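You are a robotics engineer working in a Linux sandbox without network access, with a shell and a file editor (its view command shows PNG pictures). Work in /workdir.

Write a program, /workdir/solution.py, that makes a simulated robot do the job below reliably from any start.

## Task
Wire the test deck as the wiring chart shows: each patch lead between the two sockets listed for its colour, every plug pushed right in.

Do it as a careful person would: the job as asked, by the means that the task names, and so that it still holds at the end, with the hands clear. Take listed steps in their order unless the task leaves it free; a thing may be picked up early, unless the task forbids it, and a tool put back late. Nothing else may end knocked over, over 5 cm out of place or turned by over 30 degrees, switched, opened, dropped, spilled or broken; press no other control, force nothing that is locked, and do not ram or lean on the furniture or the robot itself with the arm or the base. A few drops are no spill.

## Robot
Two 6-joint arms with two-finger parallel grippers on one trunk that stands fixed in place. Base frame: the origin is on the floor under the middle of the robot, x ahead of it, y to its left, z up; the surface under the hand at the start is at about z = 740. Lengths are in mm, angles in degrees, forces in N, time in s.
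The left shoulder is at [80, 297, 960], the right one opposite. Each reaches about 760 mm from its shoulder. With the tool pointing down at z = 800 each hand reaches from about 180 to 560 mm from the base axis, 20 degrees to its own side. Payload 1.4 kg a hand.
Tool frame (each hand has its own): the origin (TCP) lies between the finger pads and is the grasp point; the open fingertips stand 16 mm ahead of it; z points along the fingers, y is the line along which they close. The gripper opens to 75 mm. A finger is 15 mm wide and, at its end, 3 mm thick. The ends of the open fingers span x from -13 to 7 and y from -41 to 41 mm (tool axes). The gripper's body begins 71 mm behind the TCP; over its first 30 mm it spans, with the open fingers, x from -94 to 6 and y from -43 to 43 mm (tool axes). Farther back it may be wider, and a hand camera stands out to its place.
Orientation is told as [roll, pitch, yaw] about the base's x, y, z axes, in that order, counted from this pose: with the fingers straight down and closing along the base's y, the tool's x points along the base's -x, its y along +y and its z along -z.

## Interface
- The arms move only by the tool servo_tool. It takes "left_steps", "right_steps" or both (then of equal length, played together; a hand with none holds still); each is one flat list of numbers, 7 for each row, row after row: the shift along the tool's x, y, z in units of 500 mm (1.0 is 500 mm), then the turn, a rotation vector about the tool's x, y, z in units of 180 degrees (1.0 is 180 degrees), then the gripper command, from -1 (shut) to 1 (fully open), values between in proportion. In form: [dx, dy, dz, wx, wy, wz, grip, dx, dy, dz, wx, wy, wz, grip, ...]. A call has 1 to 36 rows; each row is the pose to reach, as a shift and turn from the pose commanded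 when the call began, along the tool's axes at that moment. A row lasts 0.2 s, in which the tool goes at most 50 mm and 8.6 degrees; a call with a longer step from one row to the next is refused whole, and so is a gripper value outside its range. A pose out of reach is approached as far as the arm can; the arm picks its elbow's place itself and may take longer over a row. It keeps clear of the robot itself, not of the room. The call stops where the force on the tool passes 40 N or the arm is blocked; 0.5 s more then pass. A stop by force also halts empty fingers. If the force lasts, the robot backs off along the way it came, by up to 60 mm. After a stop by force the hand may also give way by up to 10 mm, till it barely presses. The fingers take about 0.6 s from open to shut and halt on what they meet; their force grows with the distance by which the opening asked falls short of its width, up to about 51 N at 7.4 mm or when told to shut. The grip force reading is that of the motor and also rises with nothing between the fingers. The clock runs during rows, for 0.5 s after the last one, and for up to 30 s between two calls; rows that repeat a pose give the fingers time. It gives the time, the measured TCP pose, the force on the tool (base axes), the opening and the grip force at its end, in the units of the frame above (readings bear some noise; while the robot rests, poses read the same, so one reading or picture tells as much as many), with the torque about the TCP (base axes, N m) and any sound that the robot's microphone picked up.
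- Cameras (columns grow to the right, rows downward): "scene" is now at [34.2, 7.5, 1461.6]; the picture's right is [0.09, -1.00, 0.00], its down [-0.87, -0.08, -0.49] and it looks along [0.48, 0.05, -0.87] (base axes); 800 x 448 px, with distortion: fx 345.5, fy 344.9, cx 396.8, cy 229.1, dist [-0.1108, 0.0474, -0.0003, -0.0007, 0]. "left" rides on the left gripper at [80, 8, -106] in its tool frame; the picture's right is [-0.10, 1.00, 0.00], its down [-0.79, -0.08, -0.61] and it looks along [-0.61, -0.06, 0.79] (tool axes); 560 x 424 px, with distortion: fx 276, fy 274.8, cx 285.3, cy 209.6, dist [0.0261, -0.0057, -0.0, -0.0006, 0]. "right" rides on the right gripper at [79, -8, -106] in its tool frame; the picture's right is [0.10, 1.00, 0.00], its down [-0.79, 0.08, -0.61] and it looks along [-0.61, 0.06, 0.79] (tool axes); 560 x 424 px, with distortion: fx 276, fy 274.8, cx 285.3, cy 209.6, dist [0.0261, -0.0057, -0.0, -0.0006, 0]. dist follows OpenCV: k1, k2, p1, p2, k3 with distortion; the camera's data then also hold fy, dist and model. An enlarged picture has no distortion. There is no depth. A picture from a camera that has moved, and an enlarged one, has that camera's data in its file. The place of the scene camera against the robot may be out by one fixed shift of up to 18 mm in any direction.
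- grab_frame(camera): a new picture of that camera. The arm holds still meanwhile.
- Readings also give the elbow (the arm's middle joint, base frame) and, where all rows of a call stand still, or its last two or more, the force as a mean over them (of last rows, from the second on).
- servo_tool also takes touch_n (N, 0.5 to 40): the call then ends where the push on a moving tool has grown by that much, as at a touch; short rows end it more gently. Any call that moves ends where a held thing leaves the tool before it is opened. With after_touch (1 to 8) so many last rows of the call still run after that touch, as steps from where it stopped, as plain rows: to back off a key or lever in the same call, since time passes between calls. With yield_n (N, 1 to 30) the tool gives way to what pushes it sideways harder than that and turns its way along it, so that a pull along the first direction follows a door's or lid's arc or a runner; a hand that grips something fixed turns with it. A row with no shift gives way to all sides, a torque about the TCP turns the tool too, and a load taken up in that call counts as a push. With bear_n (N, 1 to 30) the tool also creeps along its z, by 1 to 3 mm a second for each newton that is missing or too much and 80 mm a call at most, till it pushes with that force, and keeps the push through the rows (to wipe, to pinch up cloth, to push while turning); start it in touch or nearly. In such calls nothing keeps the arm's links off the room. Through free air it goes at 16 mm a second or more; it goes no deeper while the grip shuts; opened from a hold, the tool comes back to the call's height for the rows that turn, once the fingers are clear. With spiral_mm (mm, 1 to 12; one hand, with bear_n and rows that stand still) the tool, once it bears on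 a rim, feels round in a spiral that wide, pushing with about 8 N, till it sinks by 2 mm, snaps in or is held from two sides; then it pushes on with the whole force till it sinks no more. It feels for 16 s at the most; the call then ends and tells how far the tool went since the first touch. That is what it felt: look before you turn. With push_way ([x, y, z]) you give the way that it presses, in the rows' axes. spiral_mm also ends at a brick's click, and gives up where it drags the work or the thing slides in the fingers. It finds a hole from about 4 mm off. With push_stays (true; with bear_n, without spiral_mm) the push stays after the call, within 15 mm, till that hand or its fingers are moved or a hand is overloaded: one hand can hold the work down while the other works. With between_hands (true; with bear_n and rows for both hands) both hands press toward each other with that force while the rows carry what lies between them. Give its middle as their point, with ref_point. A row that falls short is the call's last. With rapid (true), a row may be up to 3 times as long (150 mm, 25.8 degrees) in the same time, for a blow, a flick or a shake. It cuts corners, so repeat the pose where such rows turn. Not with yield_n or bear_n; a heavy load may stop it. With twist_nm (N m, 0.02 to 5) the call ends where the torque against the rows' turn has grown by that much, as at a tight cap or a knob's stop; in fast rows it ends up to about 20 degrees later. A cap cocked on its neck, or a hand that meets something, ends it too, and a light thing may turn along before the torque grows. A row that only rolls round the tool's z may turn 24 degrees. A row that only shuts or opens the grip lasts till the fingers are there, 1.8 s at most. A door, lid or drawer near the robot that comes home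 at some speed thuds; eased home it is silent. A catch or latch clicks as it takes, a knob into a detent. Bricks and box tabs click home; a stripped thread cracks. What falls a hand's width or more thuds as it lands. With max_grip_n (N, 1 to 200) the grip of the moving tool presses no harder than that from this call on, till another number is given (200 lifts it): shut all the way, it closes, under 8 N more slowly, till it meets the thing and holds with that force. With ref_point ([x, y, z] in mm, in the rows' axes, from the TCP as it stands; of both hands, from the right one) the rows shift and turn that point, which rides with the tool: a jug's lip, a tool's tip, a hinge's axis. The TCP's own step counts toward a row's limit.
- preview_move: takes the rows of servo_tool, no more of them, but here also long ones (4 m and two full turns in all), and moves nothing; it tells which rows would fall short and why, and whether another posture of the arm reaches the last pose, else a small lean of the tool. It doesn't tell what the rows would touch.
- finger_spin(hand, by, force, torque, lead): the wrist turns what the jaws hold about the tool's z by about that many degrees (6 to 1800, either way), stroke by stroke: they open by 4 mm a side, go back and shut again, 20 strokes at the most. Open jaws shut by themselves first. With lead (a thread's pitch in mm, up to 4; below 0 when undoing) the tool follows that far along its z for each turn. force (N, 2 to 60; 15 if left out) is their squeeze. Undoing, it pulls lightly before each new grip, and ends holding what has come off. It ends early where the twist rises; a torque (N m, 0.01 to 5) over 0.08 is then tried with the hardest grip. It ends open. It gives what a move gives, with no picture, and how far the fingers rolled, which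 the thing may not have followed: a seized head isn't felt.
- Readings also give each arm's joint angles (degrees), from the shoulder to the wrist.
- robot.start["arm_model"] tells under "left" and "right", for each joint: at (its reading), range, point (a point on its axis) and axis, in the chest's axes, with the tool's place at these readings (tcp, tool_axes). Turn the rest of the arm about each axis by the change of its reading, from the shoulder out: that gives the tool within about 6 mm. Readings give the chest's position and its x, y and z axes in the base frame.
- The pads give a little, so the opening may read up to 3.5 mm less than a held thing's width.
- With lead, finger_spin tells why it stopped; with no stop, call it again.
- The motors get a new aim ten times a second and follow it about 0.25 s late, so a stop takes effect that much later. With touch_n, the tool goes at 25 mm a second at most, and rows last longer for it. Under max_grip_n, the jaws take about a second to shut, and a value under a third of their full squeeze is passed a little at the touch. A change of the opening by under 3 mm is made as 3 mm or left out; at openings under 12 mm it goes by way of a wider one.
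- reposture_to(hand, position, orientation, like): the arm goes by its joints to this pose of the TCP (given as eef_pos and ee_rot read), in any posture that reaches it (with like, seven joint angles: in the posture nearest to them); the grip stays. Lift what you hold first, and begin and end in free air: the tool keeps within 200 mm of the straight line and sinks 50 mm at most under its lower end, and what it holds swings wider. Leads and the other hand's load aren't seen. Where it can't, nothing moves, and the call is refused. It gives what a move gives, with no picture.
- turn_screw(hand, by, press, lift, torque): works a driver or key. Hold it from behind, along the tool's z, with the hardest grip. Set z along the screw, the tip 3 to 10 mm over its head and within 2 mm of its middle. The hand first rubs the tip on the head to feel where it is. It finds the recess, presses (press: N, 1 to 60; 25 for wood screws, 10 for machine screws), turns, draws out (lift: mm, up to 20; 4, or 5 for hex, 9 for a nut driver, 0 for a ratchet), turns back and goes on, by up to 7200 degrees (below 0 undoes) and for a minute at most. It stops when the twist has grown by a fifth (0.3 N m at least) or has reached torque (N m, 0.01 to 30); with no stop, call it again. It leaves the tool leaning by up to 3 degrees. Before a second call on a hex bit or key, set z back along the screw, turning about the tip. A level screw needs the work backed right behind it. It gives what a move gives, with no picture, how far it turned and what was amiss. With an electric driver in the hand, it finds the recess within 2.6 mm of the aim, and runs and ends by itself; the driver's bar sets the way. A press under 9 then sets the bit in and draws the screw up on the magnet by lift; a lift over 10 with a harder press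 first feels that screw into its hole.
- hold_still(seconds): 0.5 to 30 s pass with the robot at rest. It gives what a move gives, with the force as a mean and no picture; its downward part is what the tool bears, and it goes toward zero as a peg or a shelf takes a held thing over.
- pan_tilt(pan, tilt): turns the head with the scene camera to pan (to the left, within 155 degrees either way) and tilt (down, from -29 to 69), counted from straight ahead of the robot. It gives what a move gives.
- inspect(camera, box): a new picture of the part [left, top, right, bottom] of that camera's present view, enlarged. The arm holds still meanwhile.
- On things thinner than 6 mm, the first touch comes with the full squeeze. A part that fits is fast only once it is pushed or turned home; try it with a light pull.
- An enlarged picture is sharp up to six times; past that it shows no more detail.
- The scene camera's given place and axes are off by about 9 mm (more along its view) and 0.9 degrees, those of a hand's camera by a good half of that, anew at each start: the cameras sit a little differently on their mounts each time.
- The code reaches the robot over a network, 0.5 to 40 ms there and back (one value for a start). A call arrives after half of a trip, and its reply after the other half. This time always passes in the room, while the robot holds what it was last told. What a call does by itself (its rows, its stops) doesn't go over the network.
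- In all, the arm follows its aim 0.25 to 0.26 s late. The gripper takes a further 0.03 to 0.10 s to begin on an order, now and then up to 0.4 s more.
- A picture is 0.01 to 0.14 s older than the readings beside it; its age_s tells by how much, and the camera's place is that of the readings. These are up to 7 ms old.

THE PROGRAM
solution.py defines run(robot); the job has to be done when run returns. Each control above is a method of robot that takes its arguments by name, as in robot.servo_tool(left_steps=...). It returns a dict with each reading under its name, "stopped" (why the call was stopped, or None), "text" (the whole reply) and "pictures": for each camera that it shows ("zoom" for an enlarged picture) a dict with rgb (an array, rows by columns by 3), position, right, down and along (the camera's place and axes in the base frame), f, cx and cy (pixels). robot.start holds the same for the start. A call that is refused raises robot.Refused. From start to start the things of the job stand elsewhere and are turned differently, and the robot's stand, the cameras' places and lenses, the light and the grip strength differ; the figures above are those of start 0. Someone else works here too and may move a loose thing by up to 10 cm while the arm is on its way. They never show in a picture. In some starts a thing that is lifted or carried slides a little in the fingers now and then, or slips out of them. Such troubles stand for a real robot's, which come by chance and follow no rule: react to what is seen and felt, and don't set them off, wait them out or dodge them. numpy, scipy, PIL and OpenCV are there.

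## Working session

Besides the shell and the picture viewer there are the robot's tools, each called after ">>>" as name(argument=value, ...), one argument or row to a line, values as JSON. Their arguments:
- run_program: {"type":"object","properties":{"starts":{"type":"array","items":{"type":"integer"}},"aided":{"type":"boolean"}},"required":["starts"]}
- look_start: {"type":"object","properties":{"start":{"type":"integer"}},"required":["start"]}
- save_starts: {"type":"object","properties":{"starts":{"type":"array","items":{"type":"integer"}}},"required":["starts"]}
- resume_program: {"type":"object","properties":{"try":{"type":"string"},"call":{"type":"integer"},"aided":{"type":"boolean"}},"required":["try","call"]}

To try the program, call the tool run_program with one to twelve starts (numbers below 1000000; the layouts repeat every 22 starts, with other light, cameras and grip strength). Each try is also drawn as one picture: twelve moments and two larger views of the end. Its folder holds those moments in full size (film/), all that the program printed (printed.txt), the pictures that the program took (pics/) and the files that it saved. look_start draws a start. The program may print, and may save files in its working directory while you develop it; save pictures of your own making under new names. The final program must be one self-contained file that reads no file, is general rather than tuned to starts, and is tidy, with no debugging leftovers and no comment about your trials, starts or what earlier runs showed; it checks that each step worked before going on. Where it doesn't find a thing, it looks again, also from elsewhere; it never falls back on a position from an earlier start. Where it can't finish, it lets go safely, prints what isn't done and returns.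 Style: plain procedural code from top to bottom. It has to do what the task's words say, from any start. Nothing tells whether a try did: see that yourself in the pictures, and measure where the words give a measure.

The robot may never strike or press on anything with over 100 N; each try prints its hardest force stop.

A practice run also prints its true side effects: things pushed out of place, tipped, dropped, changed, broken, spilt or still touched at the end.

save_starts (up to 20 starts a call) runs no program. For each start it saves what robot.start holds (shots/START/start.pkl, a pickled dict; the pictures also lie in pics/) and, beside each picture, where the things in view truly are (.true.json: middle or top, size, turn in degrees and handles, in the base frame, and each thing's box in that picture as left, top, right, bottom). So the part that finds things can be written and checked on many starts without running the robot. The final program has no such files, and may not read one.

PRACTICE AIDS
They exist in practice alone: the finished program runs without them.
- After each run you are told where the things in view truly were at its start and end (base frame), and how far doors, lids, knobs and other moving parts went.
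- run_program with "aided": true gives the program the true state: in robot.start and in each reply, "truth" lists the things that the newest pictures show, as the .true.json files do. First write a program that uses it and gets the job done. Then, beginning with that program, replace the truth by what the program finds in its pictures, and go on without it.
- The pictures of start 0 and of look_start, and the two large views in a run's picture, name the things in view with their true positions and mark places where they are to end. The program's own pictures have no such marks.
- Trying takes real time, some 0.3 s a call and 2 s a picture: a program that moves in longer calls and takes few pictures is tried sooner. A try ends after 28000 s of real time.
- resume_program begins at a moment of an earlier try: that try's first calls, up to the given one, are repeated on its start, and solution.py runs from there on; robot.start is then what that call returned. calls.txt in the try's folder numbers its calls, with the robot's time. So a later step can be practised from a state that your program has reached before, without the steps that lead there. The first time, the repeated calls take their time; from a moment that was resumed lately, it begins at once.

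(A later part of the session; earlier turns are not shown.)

View /workdir/runs/004_start4/film.png

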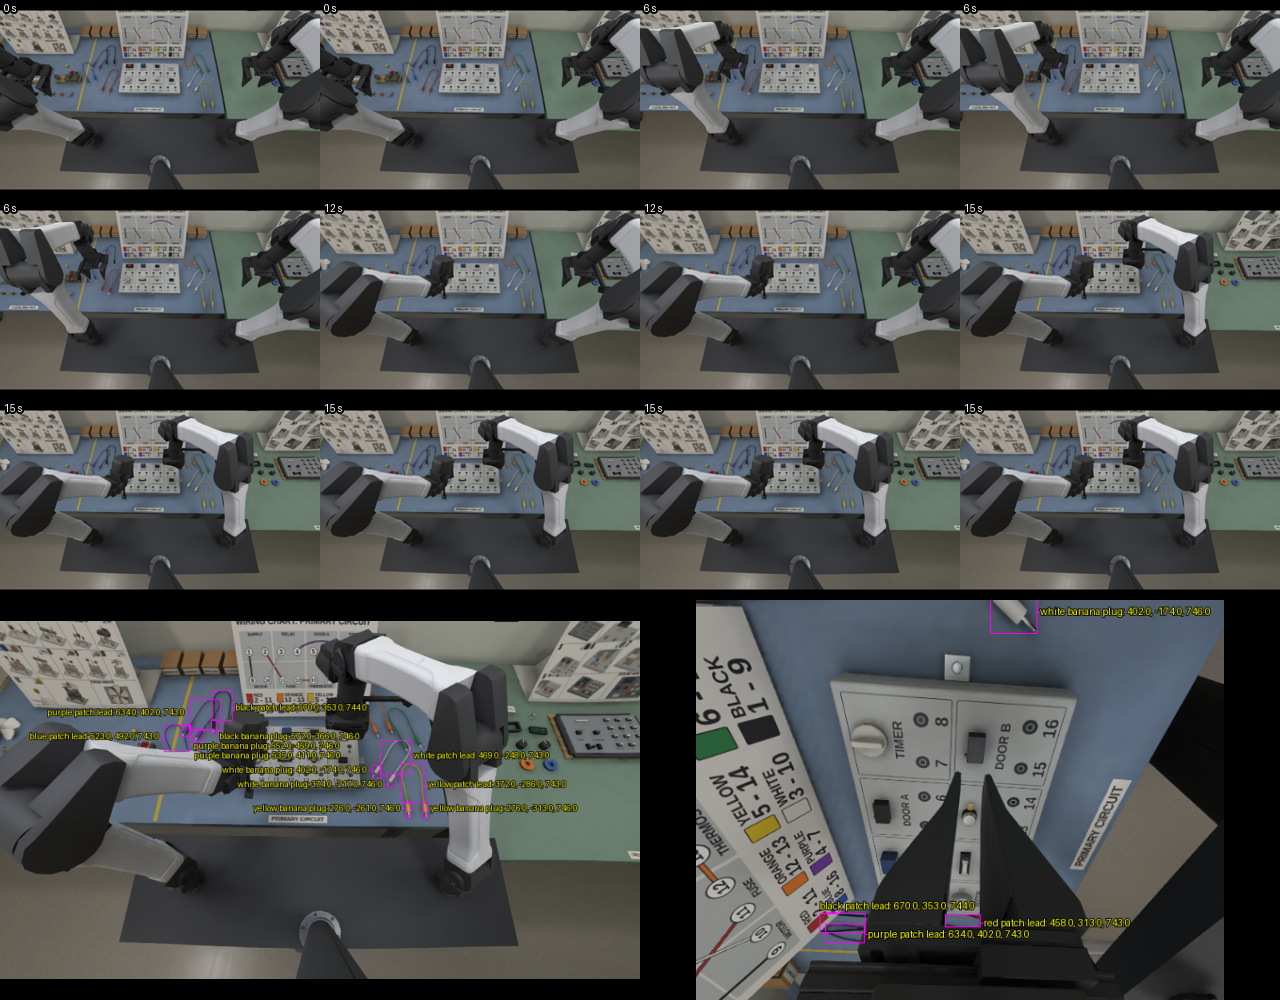

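View /workdir/runs/004_start4/pics/001_zoom.png

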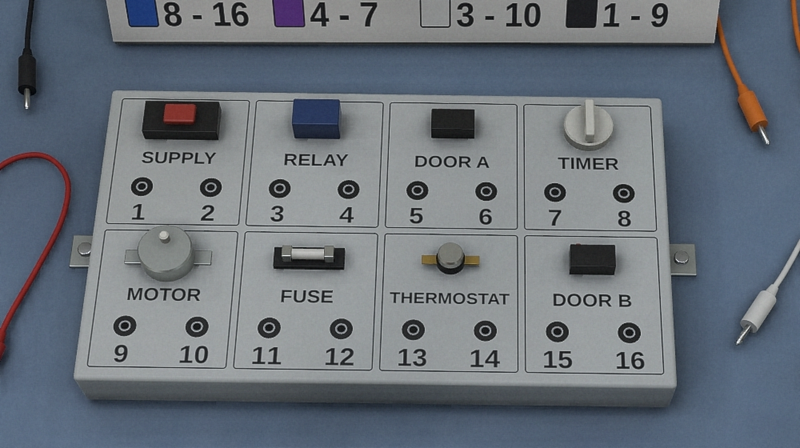

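View /workdir/runs/004_start4/pics/003_zoom.png

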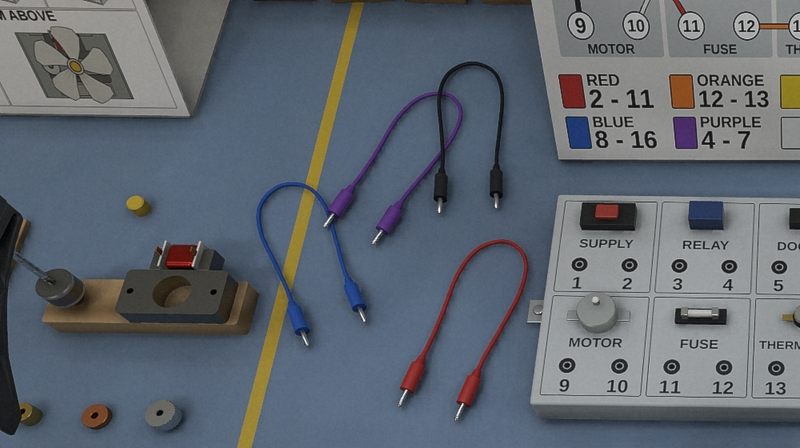

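```bash
cd /workdir/runs/004_start4/pics; cat 001_zoom.json; echo; cat 008_zoom.json; python3 -c "
import cv2,numpy as np
a=[cv2.imread(f) for f in ['005_left.png','007_left.png','012_left.png','017_left.png']]
cv2.imwrite('/workdir/dev/v.png',np.vstack([np.hstack(a[:2]),np.hstack(a[2:])]))
print(cv2.imread('001_zoom.png').shape,cv2.imread('008_zoom.png').shape,cv2.imread('003_zoom.png').shape)"
```

```text
{"position": [21.1, 0.6, 1451.5], "right": [0.0076, -1.0, 0.0], "down": [-0.932, -0.0071, -0.3624], "along": [0.3623, 0.0027, -0.932], "f": 1263.0, "cx": 467.6, "cy": 475.4, "age_s": 0.037}
{"position": [284.8, 341.5, 910.0], "right": [0.0974, 0.9953, 0.0005], "down": [0.7819, -0.0768, 0.6186], "along": [0.6158, -0.0599, -0.7857], "f": 580.7, "cx": 249.1, "cy": 334.5, "age_s": 0.036}(448, 800, 3) (420, 560, 3) (448, 800, 3)
```

View /workdir/dev/v.png

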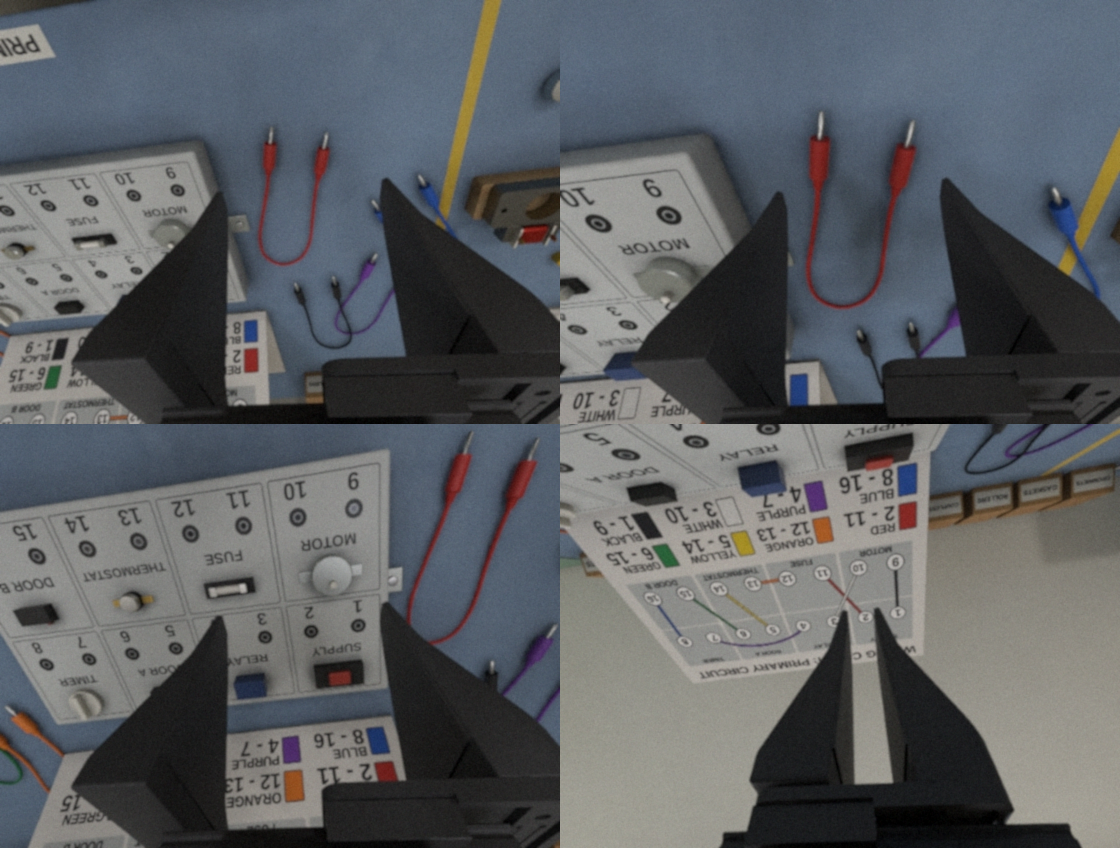

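View /workdir/runs/004_start4/pics/008_zoom.png

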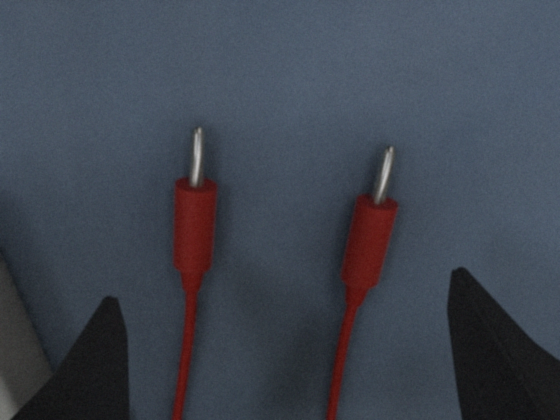

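```bash
cd /workdir; cat > dev/lib0.py <<'E'
import time, pickle, numpy as np, cv2
from scipy.spatial.transform import Rotation as Rot
np.set_printoptions(precision=1,suppress=True,linewidth=200)
R0=np.diag([-1.,1.,-1.])
def pose_of(r,h):
    return np.array(r[h+'_eef_pos'],float), Rot.from_euler('xyz',r[h+'_ee_rot'],degrees=True).as_matrix()@R0
def ori(roll,pitch,yaw):
    return Rot.from_euler('xyz',[roll,pitch,yaw],degrees=True).as_matrix()@R0
class S: pass
def init(robot):
    S.robot=robot; S.r=robot.start
    S.grip={h:(1. if S.r[h+'_opening']>70 else (S.r[h+'_opening']/37.5-1 if S.r[h+'_gripper_force']<3 else -1)) for h in('left','right')}
    S.n=0
def show(r,h):
    print(' t=%.1f'%r['time_s'],h,r[h+'_eef_pos'],r[h+'_ee_rot'],'F',r[h+'_contact_force'],'op',r[h+'_opening'],'gf',r[h+'_gripper_force'],'j',r[h+'_joint angles'],r['stopped'],[ (k,v) for k,v in r.items() if 'sound' in k or 'hear' in k])
def G(mm): return float(np.clip(mm/37.5-1,-1,1))
def path(h,poses,g=None,hold=0,**kw):
    p0,Ra=pose_of(S.r,h)
    if g is None:g=S.grip[h]
    rows=[]
    for p,R in list(poses)+[poses[-1]]*hold:
        rows+=list(Ra.T@(p-p0)/500)+list(Rot.from_matrix(Ra.T@R).as_rotvec()/np.pi)+[g]
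    r=S.robot.servo_tool(**{h+'_steps':[float(x) for x in rows]},**kw)
    S.grip[h]=g;S.r=r
    return r
def move(h,p,R=None,g=None,step=35,astep=7,hold=0,fix=0,**kw):
    p=np.array(p,float)
    if R is None:R=pose_of(S.r,h)[1]
    for it in range(fix+1):
        p0,Ra=pose_of(S.r,h)
        w=Rot.from_matrix(Ra.T@R).as_rotvec(); d=p-p0
        n=int(max(1,np.ceil(np.linalg.norm(d)/step),np.ceil(np.degrees(np.linalg.norm(w))/astep)))
        t=time.time()
        r=path(h,[(p0+d*i/n,Ra@Rot.from_rotvec(w*i/n).as_matrix()) for i in range(1,n+1)],g,hold,**kw)
        print('move',h,p.round(1),'n',n,'real %.2f'%(time.time()-t),end=''); show(r,h)
    return r
def grip(h,g,n=3,**kw):
    r=path(h,[pose_of(S.r,h)]*n,g,**kw); print('grip',g,end=''); show(r,h); return r
def keep(r,name):
    d={k:v for k,v in r.items() if k!='pictures'}
    d['pictures']={c:dict(p) for c,p in r['pictures'].items()}
    d['state']={k:v for k,v in S.r.items() if k!='pictures'}
    pickle.dump(d,open(name+'.pkl','wb'))
    for c,p in r['pictures'].items(): cv2.imwrite(name+'.png',p['rgb'][:,:,::-1])
def shot(cam,name,box=None,col=None):
    r=S.robot.grab_frame(camera=cam) if box is None else S.robot.inspect(camera=cam,box=[int(b) for b in box])
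    keep(r,name)
    if col: print('   truth',name,[(t['centre'],t.get('yaw'),t.get('tilt')) for t in r.get('truth',[]) if col in t['name'] and 'plug' in t['name']])
    return r
def scene_box(P,w=160):
    c=S.scene; d=np.array(P)-c['position']
    x,y=d@c['right']/(d@c['along']),d@c['down']/(d@c['along']); r2=x*x+y*y; k=1+c['dist'][0]*r2+c['dist'][1]*r2*r2
    u,v=c['cx']+c['f']*x*k,c['cy']+c['fy']*y*k; hh=w*0.28
    u=np.clip(u,w/2,800-w/2); v=np.clip(v,hh,448-hh)
    return [u-w/2,v-hh,u+w/2,v+hh]
E
cat dev/lib0.py > solution.py; cat >> solution.py <<'E'
def run(robot):
    init(robot); S.scene=robot.start['pictures']['scene']
    # right hand: side view of the gripper, socket close-up
    move('right',[400,-60,840],ori(0,0,0),hold=2,fix=3)
    shot('right','deck_r')
    shot('right','deck_rz',[220,40,340,130])
    move('right',[401,-60,840],ori(0,0,0),hold=1,fix=2)
    move('right',[400,-60,840],ori(0,0,0),hold=1,fix=2)
    move('right',[400,-100,950],ori(0,0,0),hold=1)
    move('right',[330,-60,930],ori(0,-50,90),g=G(12),hold=2)
    shot('scene','grip_side',scene_box([330,-130,980],260))
    # left: pick red
    c=np.array([359.,310,746]); d=np.array([-.97,.242,0])
    R=ori(0,0,-14)
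    move('left',c-4*d+[0,0,110],R,g=G(40),hold=2,fix=1)
    shot('left','pre1',col='red')
    move('left',c-4*d+[0,0,35],R,hold=2,fix=2)
    shot('left','pre2',col='red')
    shot('left','pre2z',[200,100,380,235])
    shot('scene','pre2s',scene_box(c,134))
    shot('right','pre2r')
E
cat > dev/mont.py <<'E'
import sys,cv2,numpy as np
d=sys.argv[1]; cols=int(sys.argv[2]); w=int(sys.argv[3]); ims=[]
for n in sys.argv[4:]:
    im=cv2.imread(f'{d}/{n}.png' if not n.endswith('.png') and not n.endswith('.jpg') else (n if n.startswith('/') else f'{d}/{n}'))
    if im is None: print('missing',n); continue
    im=cv2.resize(im,(w,int(im.shape[0]*w/im.shape[1])),interpolation=cv2.INTER_AREA)
    cv2.putText(im,n.split('/')[-1],(4,14),0,.5,(0,255,255),1); ims.append(im)
rows=[]
for i in range(0,len(ims),cols):
    r=ims[i:i+cols]; H=max(x.shape[0] for x in r)
    r=[np.pad(x,((0,H-x.shape[0]),(0,0),(0,0))) for x in r]+[np.zeros((H,w,3),np.uint8)]*(cols-len(r))
    rows.append(np.hstack(r))
cv2.imwrite('/workdir/dev/v.png',np.vstack(rows))
E
```

```text
(no output)
```

>>> run_program(
  starts=[4],
  aided=true,
)

```text
start 4: the program ran to its end; ended at 25 s after 25 calls; force stops 0; side effects: none; picture: runs/005_start4/film.png
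truly, at the start (base frame, mm): blue patch lead middle [523.0, 492.0, 743.0]; blue banana plug middle [427.0, 469.0, 746.0], turned -61.0 degrees; blue banana plug middle [451.0, 423.0, 746.0], turned -61.0 degrees; red patch lead middle [458.0, 313.0, 743.0]; red banana plug middle [371.0, 360.0, 746.0], turned -104.0 degrees; red banana plug middle [359.0, 310.0, 746.0], turned -104.0 degrees; white patch lead middle [469.0, -248.0, 743.0]; white banana plug middle [402.0, -174.0, 746.0], turned -123.0 degrees; white banana plug middle [374.0, -217.0, 746.0], turned -123.0 degrees; yellow patch lead middle [372.0, -286.0, 743.0]; yellow banana plug middle [276.0, -261.0, 746.0], turned -90.0 degrees; yellow banana plug middle [276.0, -313.0, 746.0], turned -90.0 degrees; purple patch lead middle [634.0, 402.0, 743.0]; purple banana plug middle [552.0, 459.0, 746.0], turned -110.0 degrees; purple banana plug middle [535.0, 411.0, 746.0], turned -110.0 degrees; black patch lead middle [670.0, 353.0, 744.0]
truly, at the end (base frame, mm): blue patch lead middle [523.0, 492.0, 743.0]; blue banana plug middle [427.0, 469.0, 746.0], turned -61.0 degrees; blue banana plug middle [451.0, 423.0, 746.0], turned -61.0 degrees; red patch lead middle [458.0, 313.0, 743.0]; red banana plug middle [371.0, 360.0, 746.0], turned -104.0 degrees; red banana plug middle [359.0, 310.0, 746.0], turned -104.0 degrees; white patch lead middle [469.0, -248.0, 743.0]; white banana plug middle [402.0, -174.0, 746.0], turned -123.0 degrees; white banana plug middle [374.0, -217.0, 746.0], turned -123.0 degrees; yellow patch lead middle [372.0, -286.0, 743.0]; yellow banana plug middle [276.0, -261.0, 746.0], turned -90.0 degrees; yellow banana plug middle [276.0, -313.0, 746.0], turned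 -90.0 degrees; purple patch lead middle [634.0, 402.0, 743.0]; purple banana plug middle [552.0, 459.0, 746.0], turned -110.0 degrees; purple banana plug middle [535.0, 411.0, 746.0], turned -110.0 degrees; black patch lead middle [670.0, 353.0, 744.0]
 t=7.7 right [400.9, -59.5, 838.2] [0.0, 0.1, -0.3] F [1.3, 1.2, 0.2] op 74.9 gf 0.1 j [32.0, 46.2, 0.0, 72.4, 61.6, 90.0, 32.3] None []
move right [401. -60. 840.] n 1 real 0.45 t=8.6 right [399.7, -60.3, 838.7] [-0.3, 0.4, -0.1] F [1.1, 0.9, -1.3] op 74.9 gf 0.0 j [32.0, 46.2, 0.0, 72.3, 62.0, 90.0, 32.1] None []
move right [401. -60. 840.] n 1 real 0.43 t=9.5 right [401.8, -59.0, 839.0] [0.1, 0.0, -0.2] F [2.3, 1.0, -0.5] op 74.9 gf 0.1 j [32.0, 46.1, 0.0, 72.2, 61.6, 90.0, 32.1] None []
move right [400. -60. 840.] n 1 real 0.43 t=10.4 right [399.9, -60.1, 838.7] [-0.1, 0.2, -0.1] F [1.9, 1.2, 0.3] op 74.9 gf 0.0 j [32.0, 45.9, 0.0, 72.7, 61.6, 90.0, 32.1] None []
move right [400. -60. 840.] n 1 real 0.42 t=11.3 right [399.9, -59.9, 839.8] [-0.1, 0.1, 0.0] F [2.2, 1.4, -0.6] op 74.9 gf 0.1 j [32.0, 45.8, 0.0, 72.7, 61.6, 90.0, 32.1] None []
move right [400. -60. 840.] n 1 real 0.80 t=12.3 right [399.8, -59.9, 839.9] [-0.1, 0.1, 0.0] F [0.8, 0.8, 0.4] op 74.9 gf 0.0 j [32.0, 45.8, 0.0, 72.7, 61.6, 90.0, 32.1] None []
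move right [ 400. -100.  950.] n 4 real 0.82 t=13.8 right [396.5, -98.4, 948.3] [-0.1, 0.3, 0.2] F [3.1, 1.9, -0.8] op 74.9 gf 0.1 j [27.9, 37.4, 0.0, 62.1, 80.8, 90.0, 27.7] None []
move right [330. -60. 930.] n 15 real 2.10 t=17.7 right [332.9, -62.2, 933.4] [-0.5, -49.7, 90.2] F [0.8, 2.1, 0.4] op 12.2 gf 0.1 j [27.2, 2.6, 0.0, 120.6, 28.1, 47.5, -51.4] None []
move left [362.9 309.  856. ] n 9 real 1.55 t=20.5 left [358.0, 311.5, 855.7] [-0.2, 0.2, -14.1] F [-2.6, 1.2, 0.7] op 40.0 gf 0.0 j [-0.2, 21.0, 0.0, 108.8, 50.5, 89.9, -14.3] None []
move left [362.9 309.  856. ] n 1 real 0.64 t=21.6 left [365.7, 308.8, 856.0] [0.0, -0.4, -14.1] F [-1.9, 0.2, 0.0] op 40.0 gf 0.0 j [0.2, 22.1, 0.0, 107.0, 50.5, 89.9, -13.8] None []
   truth pre1 [([371.0, 360.0, 746.0], -104.0, 90), ([359.0, 310.0, 746.0], -104.0, 90)]
move left [362.9 309.  781. ] n 3 real 0.67 t=23.1 left [367.3, 308.3, 786.8] [0.0, -0.8, -14.1] F [-0.5, -0.2, 1.0] op 40.0 gf 0.1 j [0.3, 30.2, 0.0, 113.2, 35.9, 89.9, -13.8] None []
move left [362.9 309.  781. ] n 1 real 0.88 t=24.2 left [362.8, 308.1, 780.7] [0.0, 0.3, -13.6] F [0.0, 1.0, 0.4] op 40.0 gf 0.1 j [0.4, 31.1, 0.0, 113.7, 35.6, 90.1, -13.2] None []
move left [362.9 309.  781. ] n 1 real 0.51 t=25.4 left [362.3, 308.2, 780.2] [0.1, 0.4, -13.8] F [-0.2, -0.1, 0.5] op 40.0 gf 0.0 j [0.5, 31.2, 0.0, 113.7, 35.5, 90.2, -13.3] None []
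   truth pre2 [([371.0, 360.0, 746.0], -104.0, 90), ([359.0, 310.0, 746.0], -104.0, 90)]
```

```bash
cd /workdir; head -5 runs/005_start4/printed.txt; python3 dev/mont.py runs/005_start4 3 560 deck_r deck_rz grip_side pre1 pre2 pre2z pre2s pre2r
```

```text
move right [400. -60. 840.] n 12 real 1.55 t=3.3 right [397.0, -63.1, 844.9] [0.4, -0.3, 0.0] F [-3.1, -2.5, -0.6] op 74.9 gf 0.0 j [31.8, 43.9, 0.0, 74.8, 60.9, 89.8, 31.8] None []
move right [400. -60. 840.] n 1 real 0.71 t=4.5 right [401.5, -59.6, 838.3] [-0.1, 0.0, 0.1] F [-2.4, -1.4, 0.4] op 74.9 gf 0.1 j [32.0, 46.2, 0.0, 72.2, 61.6, 90.0, 31.9] None []
move right [400. -60. 840.] n 1 real 0.64 t=5.6 right [401.6, -59.5, 838.4] [0.0, 0.0, 0.1] F [-1.5, -0.7, 0.8] op 74.9 gf 0.1 j [32.0, 46.2, 0.0, 72.2, 61.6, 90.0, 31.9] None []
move right [400. -60. 840.] n 1 real 0.94 t=6.7 right [401.1, -59.6, 838.6] [-0.1, 0.1, 0.1] F [1.5, -0.3, -0.9] op 74.9 gf 0.0 j [32.0, 46.2, 0.0, 72.3, 61.7, 90.0, 31.9] None []
move right [401. -60. 840.] n 1 real 0.45 t=7.7 right [400.9, -59.5, 838.2] [0.0, 0.1, -0.3] F [1.3, 1.2, 0.2] op 74.9 gf 0.1 j [32.0, 46.2, 0.0, 72.4, 61.6, 90.0, 32.3] None []
```

View /workdir/dev/v.png

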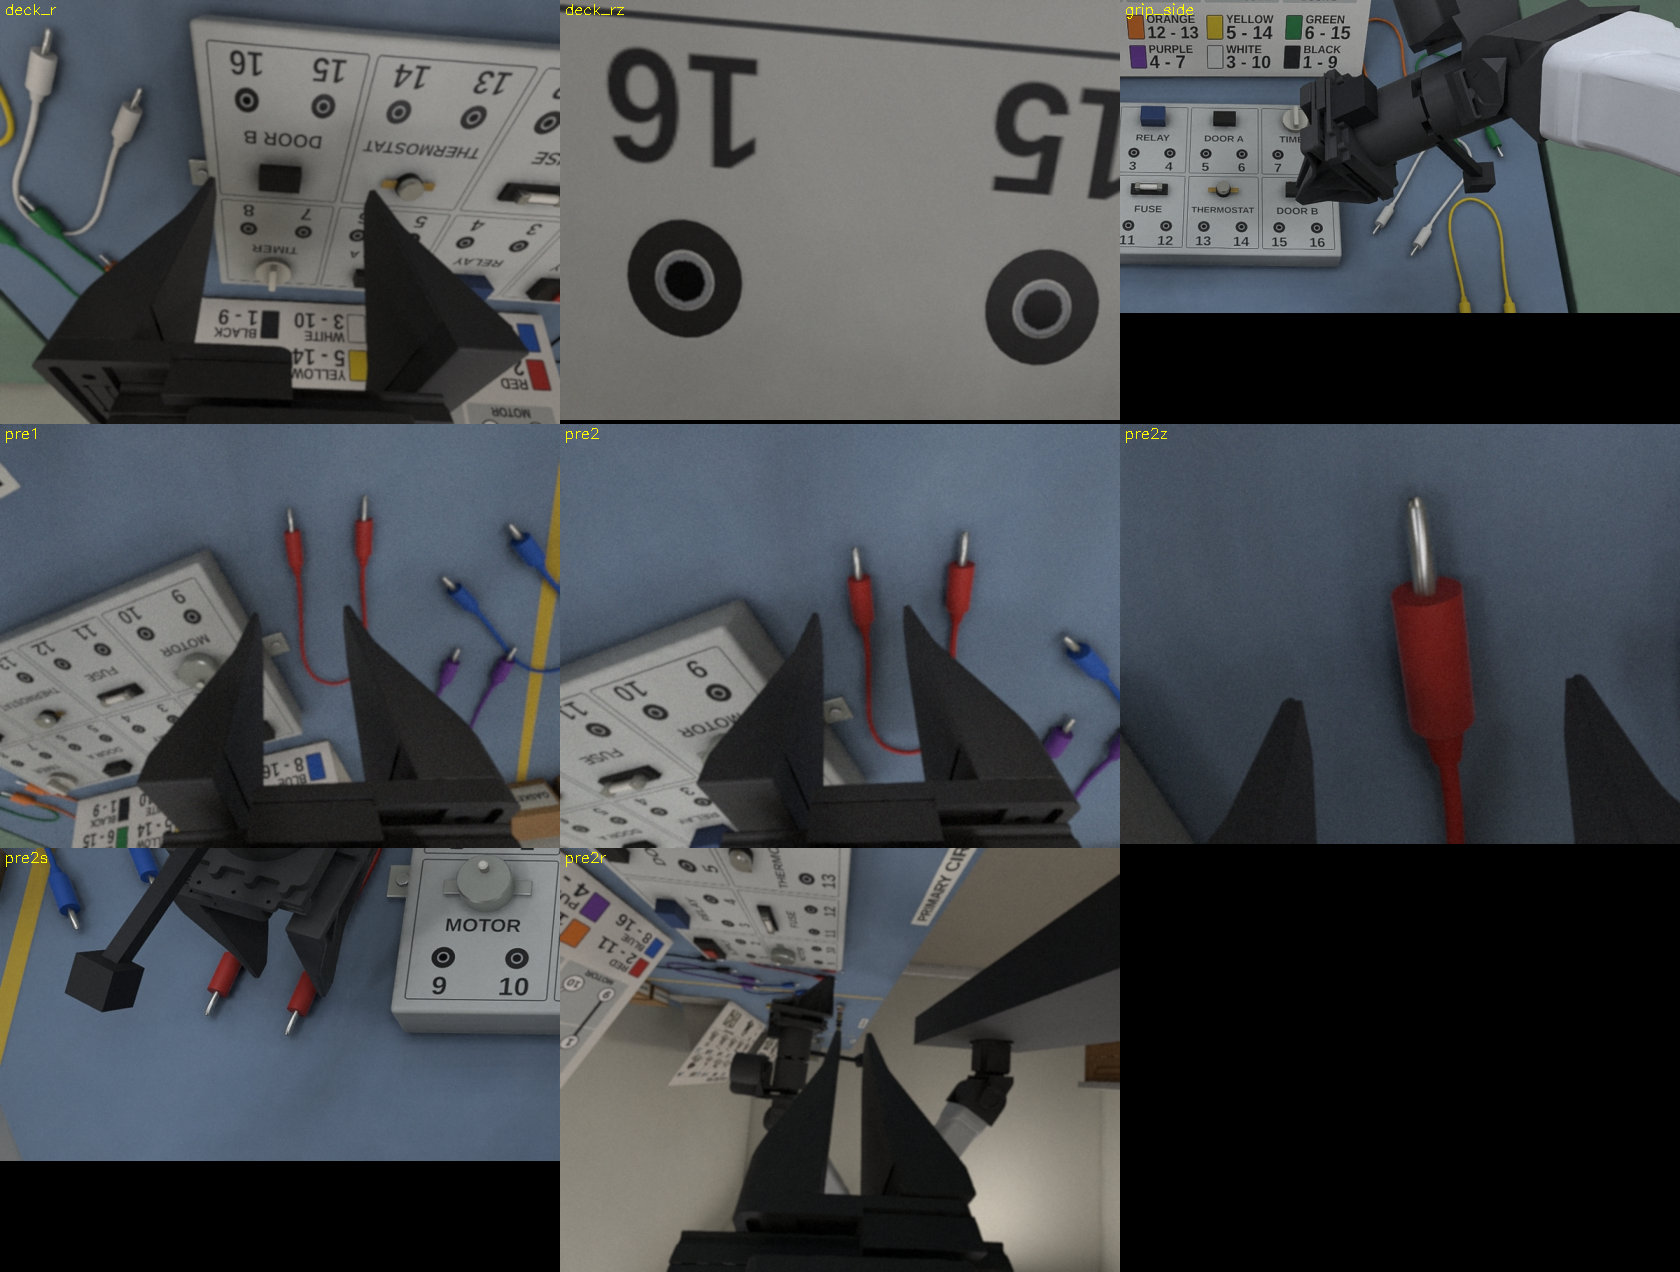

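```bash
cd /workdir; cat dev/lib0.py > solution.py; cat >> solution.py <<'E'
def run(robot):
    init(robot); S.scene=shot('scene','s0')['pictures']['scene']
    S.grip={'left':G(40),'right':1.}
    c=np.array([359.,310,746]); d=np.array([-.97,.242,0])
    R=ori(0,0,-14)
    grip('left',G(28))
    r=move('left',c-4*d+[0,0,-5],R,touch_n=5,step=5); print(r['text'])
    shot('left','down',[200,100,380,235],col='red')
    r=grip('left',-1,n=1); print(r['text'])
    shot('left','gripped',[200,100,380,235],col='red')
    move('left',c-4*d+[0,0,100],R,hold=2)
    shot('left','lifted',[200,100,380,235],col='red')
    move('right',[330,-60,930],ori(0,-50,90),g=1,hold=2)
    move('left',[340,200,900],ori(0,0,0),hold=2)
    shot('right','side1',col='red')
    shot('right','side1z',[200,130,380,265])
    shot('scene','sc1',scene_box([340,220,800],200))
    move('left',[300,200,1060],ori(0,-40,0),hold=2)
    for k in range(4):
        shot('right','hang%d'%k,col='red'); robot.hold_still(seconds=1)
E
```

```text
(no output)
```

>>> resume_program(
  try="runs/005_start4",
  call=25,
  aided=true,
)

```text
start 4: the program ran to its end; ended at 43 s after 22 calls; force stops 0; side effects: pc red lead b is still touched; picture: runs/006_start4/film.png
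truly, at the start (base frame, mm): blue patch lead middle [523.0, 492.0, 743.0]; blue banana plug middle [427.0, 469.0, 746.0], turned -61.0 degrees; blue banana plug middle [451.0, 423.0, 746.0], turned -61.0 degrees; red patch lead middle [458.0, 313.0, 743.0]; red banana plug middle [371.0, 360.0, 746.0], turned -104.0 degrees; red banana plug middle [359.0, 310.0, 746.0], turned -104.0 degrees; white patch lead middle [469.0, -248.0, 743.0]; white banana plug middle [402.0, -174.0, 746.0], turned -123.0 degrees; white banana plug middle [374.0, -217.0, 746.0], turned -123.0 degrees; yellow patch lead middle [372.0, -286.0, 743.0]; yellow banana plug middle [276.0, -261.0, 746.0], turned -90.0 degrees; yellow banana plug middle [276.0, -313.0, 746.0], turned -90.0 degrees; purple patch lead middle [634.0, 402.0, 743.0]; purple banana plug middle [552.0, 459.0, 746.0], turned -110.0 degrees; purple banana plug middle [535.0, 411.0, 746.0], turned -110.0 degrees; black patch lead middle [670.0, 353.0, 744.0]
truly, at the end (base frame, mm): blue patch lead middle [523.0, 492.0, 743.0]; blue banana plug middle [427.0, 469.0, 746.0], turned -61.0 degrees; blue banana plug middle [451.0, 423.0, 746.0], turned -61.0 degrees; red patch lead middle [363.0, 212.0, 947.0]; red banana plug middle [364.0, 247.0, 782.0], turned 102.0 degrees; red banana plug middle [303.0, 208.0, 1047.0], turned -92.0 degrees; white patch lead middle [469.0, -248.0, 743.0]; white banana plug middle [402.0, -174.0, 746.0], turned -123.0 degrees; white banana plug middle [374.0, -217.0, 746.0], turned -123.0 degrees; yellow patch lead middle [372.0, -286.0, 743.0]; yellow banana plug middle [276.0, -261.0, 746.0], turned -90.0 degrees; yellow banana plug middle [276.0, -313.0, 746.0], turned -90.0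 degrees; purple patch lead middle [634.0, 402.0, 743.0]; purple banana plug middle [552.0, 459.0, 746.0], turned -110.0 degrees; purple banana plug middle [535.0, 411.0, 746.0], turned -110.0 degrees; black patch lead middle [670.0, 353.0, 744.0]
now lies on the row's line, as far along as the tool got
   truth down [([371.0, 360.0, 746.0], -104.0, 90), ([359.0, 310.0, 746.0], -104.0, 90)]
grip -1 t=29.8 left [363.0, 309.2, 755.1] [0.1, 0.0, -14.0] F [0.7, 0.3, 0.6] op 10.9 gf 56.1 j [0.3, 34.8, 0.0, 114.9, 30.3, 90.1, -13.7] None []
time_s: 29.8
left_eef_pos: [363.0, 309.2, 755.1]
left_ee_rot: [0.1, 0.0, -14.0]
left_contact_force: [0.7, 0.3, 0.6]
left_mean force: [0.51, -0.01, 0.27]
left_moment: [-0.01, 0.02, 0.02]
left_opening: 10.9
left_gripper_force: 56.1
left_joint angles: [0.3, 34.8, 0.0, 114.9, 30.3, 90.1, -13.7]
left_elbow: [231.0, 299.0, 1176.8]
right_eef_pos: [332.4, -62.3, 933.0]
right_ee_rot: [-0.4, -49.6, 90.1]
right_contact_force: [0.7, 0.3, 0.2]
right_mean force: [0.09, 0.26, 0.27]
right_moment: [0.0, -0.02, 0.0]
right_opening: 12.2
right_gripper_force: 0.0
right_joint angles: [27.2, 2.6, 0.0, 120.7, 28.1, 47.5, -51.4]
right_elbow: [88.1, -285.0, 1224.0]
left joints allow a turn about the tool's z of: [100.0, -140.0]
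chest position: [-0.0, -0.1, 959.9]
chest axes: [[1.0, 0.0, 0.0], [0.0, 1.0, 0.0], [0.0, 0.0, 1.0]]
head pan, tilt: [0.4, 68.8]
   truth gripped [([371.0, 360.0, 746.0], -104.0, 90), ([359.0, 309.0, 746.0], -106.0, 90)]
move left [362.9 309.  846. ] n 3 real 2.08 t=31.4 left [356.2, 309.6, 835.9] [-0.2, 1.3, -13.9] F [-0.3, 0.5, -0.7] op 10.9 gf 55.9 j [0.2, 23.7, 0.0, 110.2, 47.4, 90.1, -13.7] None []
   truth lifted [([372.0, 365.0, 746.0], -107.0, 90), ([352.0, 310.0, 826.0], -106.0, 91)]
move right [330. -60. 930.] n 1 real 0.97 t=32.5 right [332.3, -61.3, 931.5] [-0.7, -49.9, 90.3] F [0.8, -0.4, 0.9] op 74.9 gf 0.1 j [27.3, 2.6, 0.0, 121.3, 27.0, 47.4, -51.2] None []
move left [340. 200. 900.] n 4 real 2.59 t=34.2 left [340.4, 199.9, 898.2] [-0.1, 0.3, -0.5] F [0.6, 0.5, -1.0] op 10.9 gf 56.1 j [17.1, 17.5, 0.0, 103.2, 59.5, 89.8, 16.7] None []
   truth side1 [([369.0, 363.0, 747.0], -153.0, 83), ([337.0, 205.0, 888.0], -93.0, 90)]
move left [ 300.  200. 1060.] n 6 real 3.11 t=36.5 left [298.7, 199.6, 1065.2] [0.4, -40.2, -0.1] F [0.9, 0.9, -0.5] op 10.9 gf 55.9 j [31.6, -24.3, 0.0, 109.5, 59.2, 110.1, 25.1] None []
   truth hang0 [([364.0, 247.0, 782.0], 102.0, 11), ([303.0, 208.0, 1047.0], -92.0, 49)]
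   truth hang1 [([364.0, 247.0, 782.0], 102.0, 11), ([303.0, 208.0, 1047.0], -92.0, 49)]
   truth hang2 [([364.0, 247.0, 782.0], 102.0, 11), ([303.0, 208.0, 1047.0], -92.0, 49)]
   truth hang3 [([364.0, 247.0, 782.0], 102.0, 11), ([303.0, 208.0, 1047.0], -92.0, 49)]
```

```bash
cd /workdir; grep -v -E '^(right_|left_|chest|head|time_s)' runs/006_start4/printed.txt | head -12; python3 dev/mont.py runs/006_start4 3 560 down gripped lifted side1 side1z sc1 hang0
```

```text
grip -0.2533333333333333 t=26.8 left [361.6, 308.4, 778.9] [0.1, 0.3, -13.9] F [0.8, -0.4, 0.2] op 28.2 gf 0.2 j [0.5, 31.1, 0.0, 114.1, 35.1, 90.2, -13.5] None []
move left [362.9 309.  741. ] n 8 real 1.11 t=28.9 left [363.8, 309.6, 754.9] [0.2, -0.1, -14.0] F [1.5, -0.9, 1.7] op 28.2 gf 0.2 j [0.3, 34.8, 0.0, 114.9, 30.1, 90.2, -13.7] stopped in row 8 (left hand): the force on the tool changed by as much as was asked; the commanded pose now lies on the row's line, as far along as the tool got []
left joints allow a turn about the tool's z of: [100.0, -140.0]
stopped in row 8 (left hand): the force on the tool changed by as much as was asked; the commanded pose now lies on the row's line, as far along as the tool got
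   truth down [([371.0, 360.0, 746.0], -104.0, 90), ([359.0, 310.0, 746.0], -104.0, 90)]
grip -1 t=29.8 left [363.0, 309.2, 755.1] [0.1, 0.0, -14.0] F [0.7, 0.3, 0.6] op 10.9 gf 56.1 j [0.3, 34.8, 0.0, 114.9, 30.3, 90.1, -13.7] None []
left joints allow a turn about the tool's z of: [100.0, -140.0]
   truth gripped [([371.0, 360.0, 746.0], -104.0, 90), ([359.0, 309.0, 746.0], -106.0, 90)]
move left [362.9 309.  846. ] n 3 real 2.08 t=31.4 left [356.2, 309.6, 835.9] [-0.2, 1.3, -13.9] F [-0.3, 0.5, -0.7] op 10.9 gf 55.9 j [0.2, 23.7, 0.0, 110.2, 47.4, 90.1, -13.7] None []
   truth lifted [([372.0, 365.0, 746.0], -107.0, 90), ([352.0, 310.0, 826.0], -106.0, 91)]
move right [330. -60. 930.] n 1 real 0.97 t=32.5 right [332.3, -61.3, 931.5] [-0.7, -49.9, 90.3] F [0.8, -0.4, 0.9] op 74.9 gf 0.1 j [27.3, 2.6, 0.0, 121.3, 27.0, 47.4, -51.2] None []
move left [340. 200. 900.] n 4 real 2.59 t=34.2 left [340.4, 199.9, 898.2] [-0.1, 0.3, -0.5] F [0.6, 0.5, -1.0] op 10.9 gf 56.1 j [17.1, 17.5, 0.0, 103.2, 59.5, 89.8, 16.7] None []
```

View /workdir/dev/v.png

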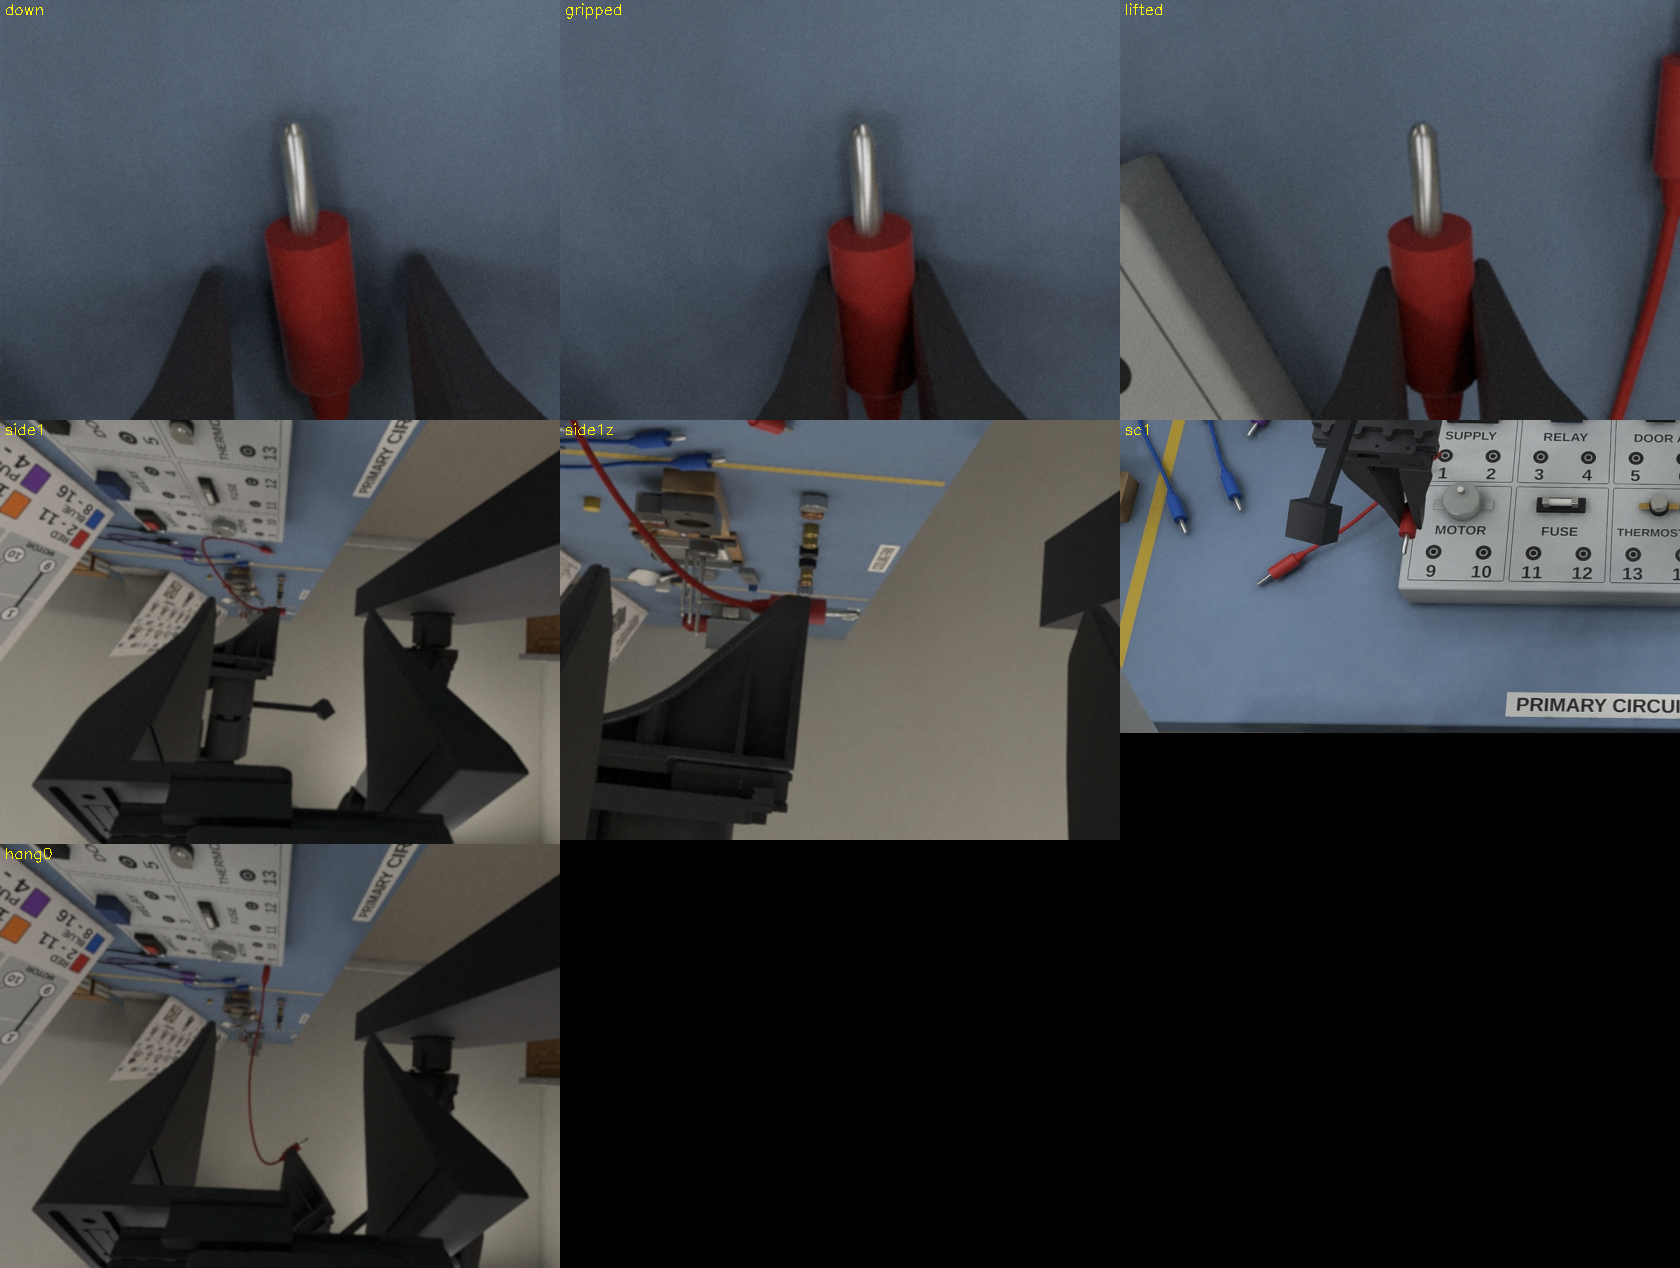

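```bash
cd /workdir; cat > dev/geo.py <<'E'
import pickle,numpy as np,cv2
from scipy.optimize import least_squares
from scipy.spatial.transform import Rotation as Rot
np.set_printoptions(precision=2,suppress=True,linewidth=200)
def load(f):
    d=pickle.load(open(f,'rb')); return list(d['pictures'].values())[0],d
c,_=load('runs/004_start4/z_deck.pkl')
g=cv2.cvtColor(c['rgb'],cv2.COLOR_RGB2GRAY).astype(float)
pts=[(142,187),(211,188),(280,188),(348,190),(417,191),(486,192),(555,193),(624,194),(124,326),(197,327),(269,328),(341,329),(413,330),(485,331),(557,332),(629,333)]
P=[]
for u,v in pts:
    for k in range(3):
        ui,vi=int(round(u)),int(round(v)); w=g[vi-13:vi+14,ui-15:ui+16]
        m=(w<(np.percentile(w,90)+np.percentile(w,10))/2).astype(np.uint8)
        n,l,st,ce=cv2.connectedComponentsWithStats(m); i=1+np.argmax(st[1:,4]); m=(l==i).astype(np.uint8)
        cs,_=cv2.findContours(m,cv2.RETR_EXTERNAL,cv2.CHAIN_APPROX_NONE); cv2.drawContours(m,cs,-1,1,-1)
        yy,xx=np.nonzero(m); u,v=ui-15+xx.mean(),vi-13+yy.mean()
    P.append((u,v))
P=np.array(P)
def back(c,u,v,z):
    d=c['along']+c['right']*(u-c['cx'])/c['f']+c['down']*(v-c['cy'])/c['f']
    return c['position']+d*(z-c['position'][2])/d[2]
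for z in (768,):
    W=np.array([back(c,u,v,z) for u,v in P]); print(W[:,:2]); print(np.linalg.norm(np.diff(W[:8],axis=0),axis=1),np.linalg.norm(np.diff(W[8:],axis=0),axis=1),np.linalg.norm(W[:8]-W[8:],axis=1))
    print('corners',[back(c,u,v,z)[:2] for u,v in [(113,90),(662,98),(677,385),(73,377)]], 'bottom',[back(c,u,v,740)[:2] for u,v in [(672,408),(80,400)]])
def model(q):
    return np.array([[q/2 if i<8 else -q/2,(3.5-i%8)*40,0] for i in range(16)])
def res(x):
    X=Rot.from_rotvec(x[:3]).apply(model(x[6]))+x[3:6]-c['position']
    return np.r_[c['cx']+c['f']*(X@c['right'])/(X@c['along'])-P[:,0],c['cy']+c['f']*(X@c['down'])/(X@c['along'])-P[:,1]]
s=least_squares(res,[0,0,0,430,60,770,85]); print(np.degrees(s.x[:3]),s.x[3:],np.abs(s.fun).max())
Rd=Rot.from_rotvec(s.x[:3]).as_matrix(); t=s.x[3:6]
# rectified deck
k=4; xs=np.arange(140,-100,-1/k); ys=np.arange(210,-210,-1/k); Y,X=np.meshgrid(ys,xs)
W=X[...,None]*Rd[:,0]+Y[...,None]*Rd[:,1]+t-c['position']
u=c['cx']+c['f']*(W@c['right'])/(W@c['along']); v=c['cy']+c['f']*(W@c['down'])/(W@c['along'])
im=cv2.remap(c['rgb'],u.astype('f4'),v.astype('f4'),cv2.INTER_CUBIC)[:,:,::-1].copy()
for x in range(-100,141,20): cv2.putText(im,str(x),(0,int((140-x)*k)+4),0,.5,(0,255,255),1); cv2.line(im,(30,int((140-x)*k)),(60,int((140-x)*k)),(0,255,255))
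for y in range(-200,201,20): cv2.putText(im,str(y),(int((210-y)*k)-12,14),0,.45,(0,255,255),1); cv2.line(im,(int((210-y)*k),18),(int((210-y)*k),40),(0,255,255))
cv2.imwrite('dev/v.png',im)
E
python3 dev/geo.py
```

```text
[[483.07 212.  ]
 [482.71 167.98]
 [482.21 124.06]
 [481.8   80.12]
 [481.46  36.3 ]
 [481.04  -7.55]
 [480.59 -51.31]
 [480.27 -94.97]
 [383.12 212.29]
 [382.79 168.28]
 [382.41 124.33]
 [382.09  80.39]
 [381.75  36.57]
 [381.38  -7.21]
 [381.05 -50.94]
 [380.71 -94.6 ]]
[44.02 43.92 43.94 43.82 43.85 43.76 43.66] [44.   43.96 43.94 43.82 43.78 43.73 43.67] [99.95 99.92 99.81 99.71 99.71 99.65 99.54 99.56]
corners [array([557.44, 238.27]), array([ 553.79, -123.12]), array([ 345.68, -122.05]), array([348.22, 239.35])] bottom [array([ 343.28, -123.17]), array([345.92, 242.89])]
[ 0.51 -0.09 -0.18] [396.1   53.36 827.44  90.96] 0.07138280254261531
```

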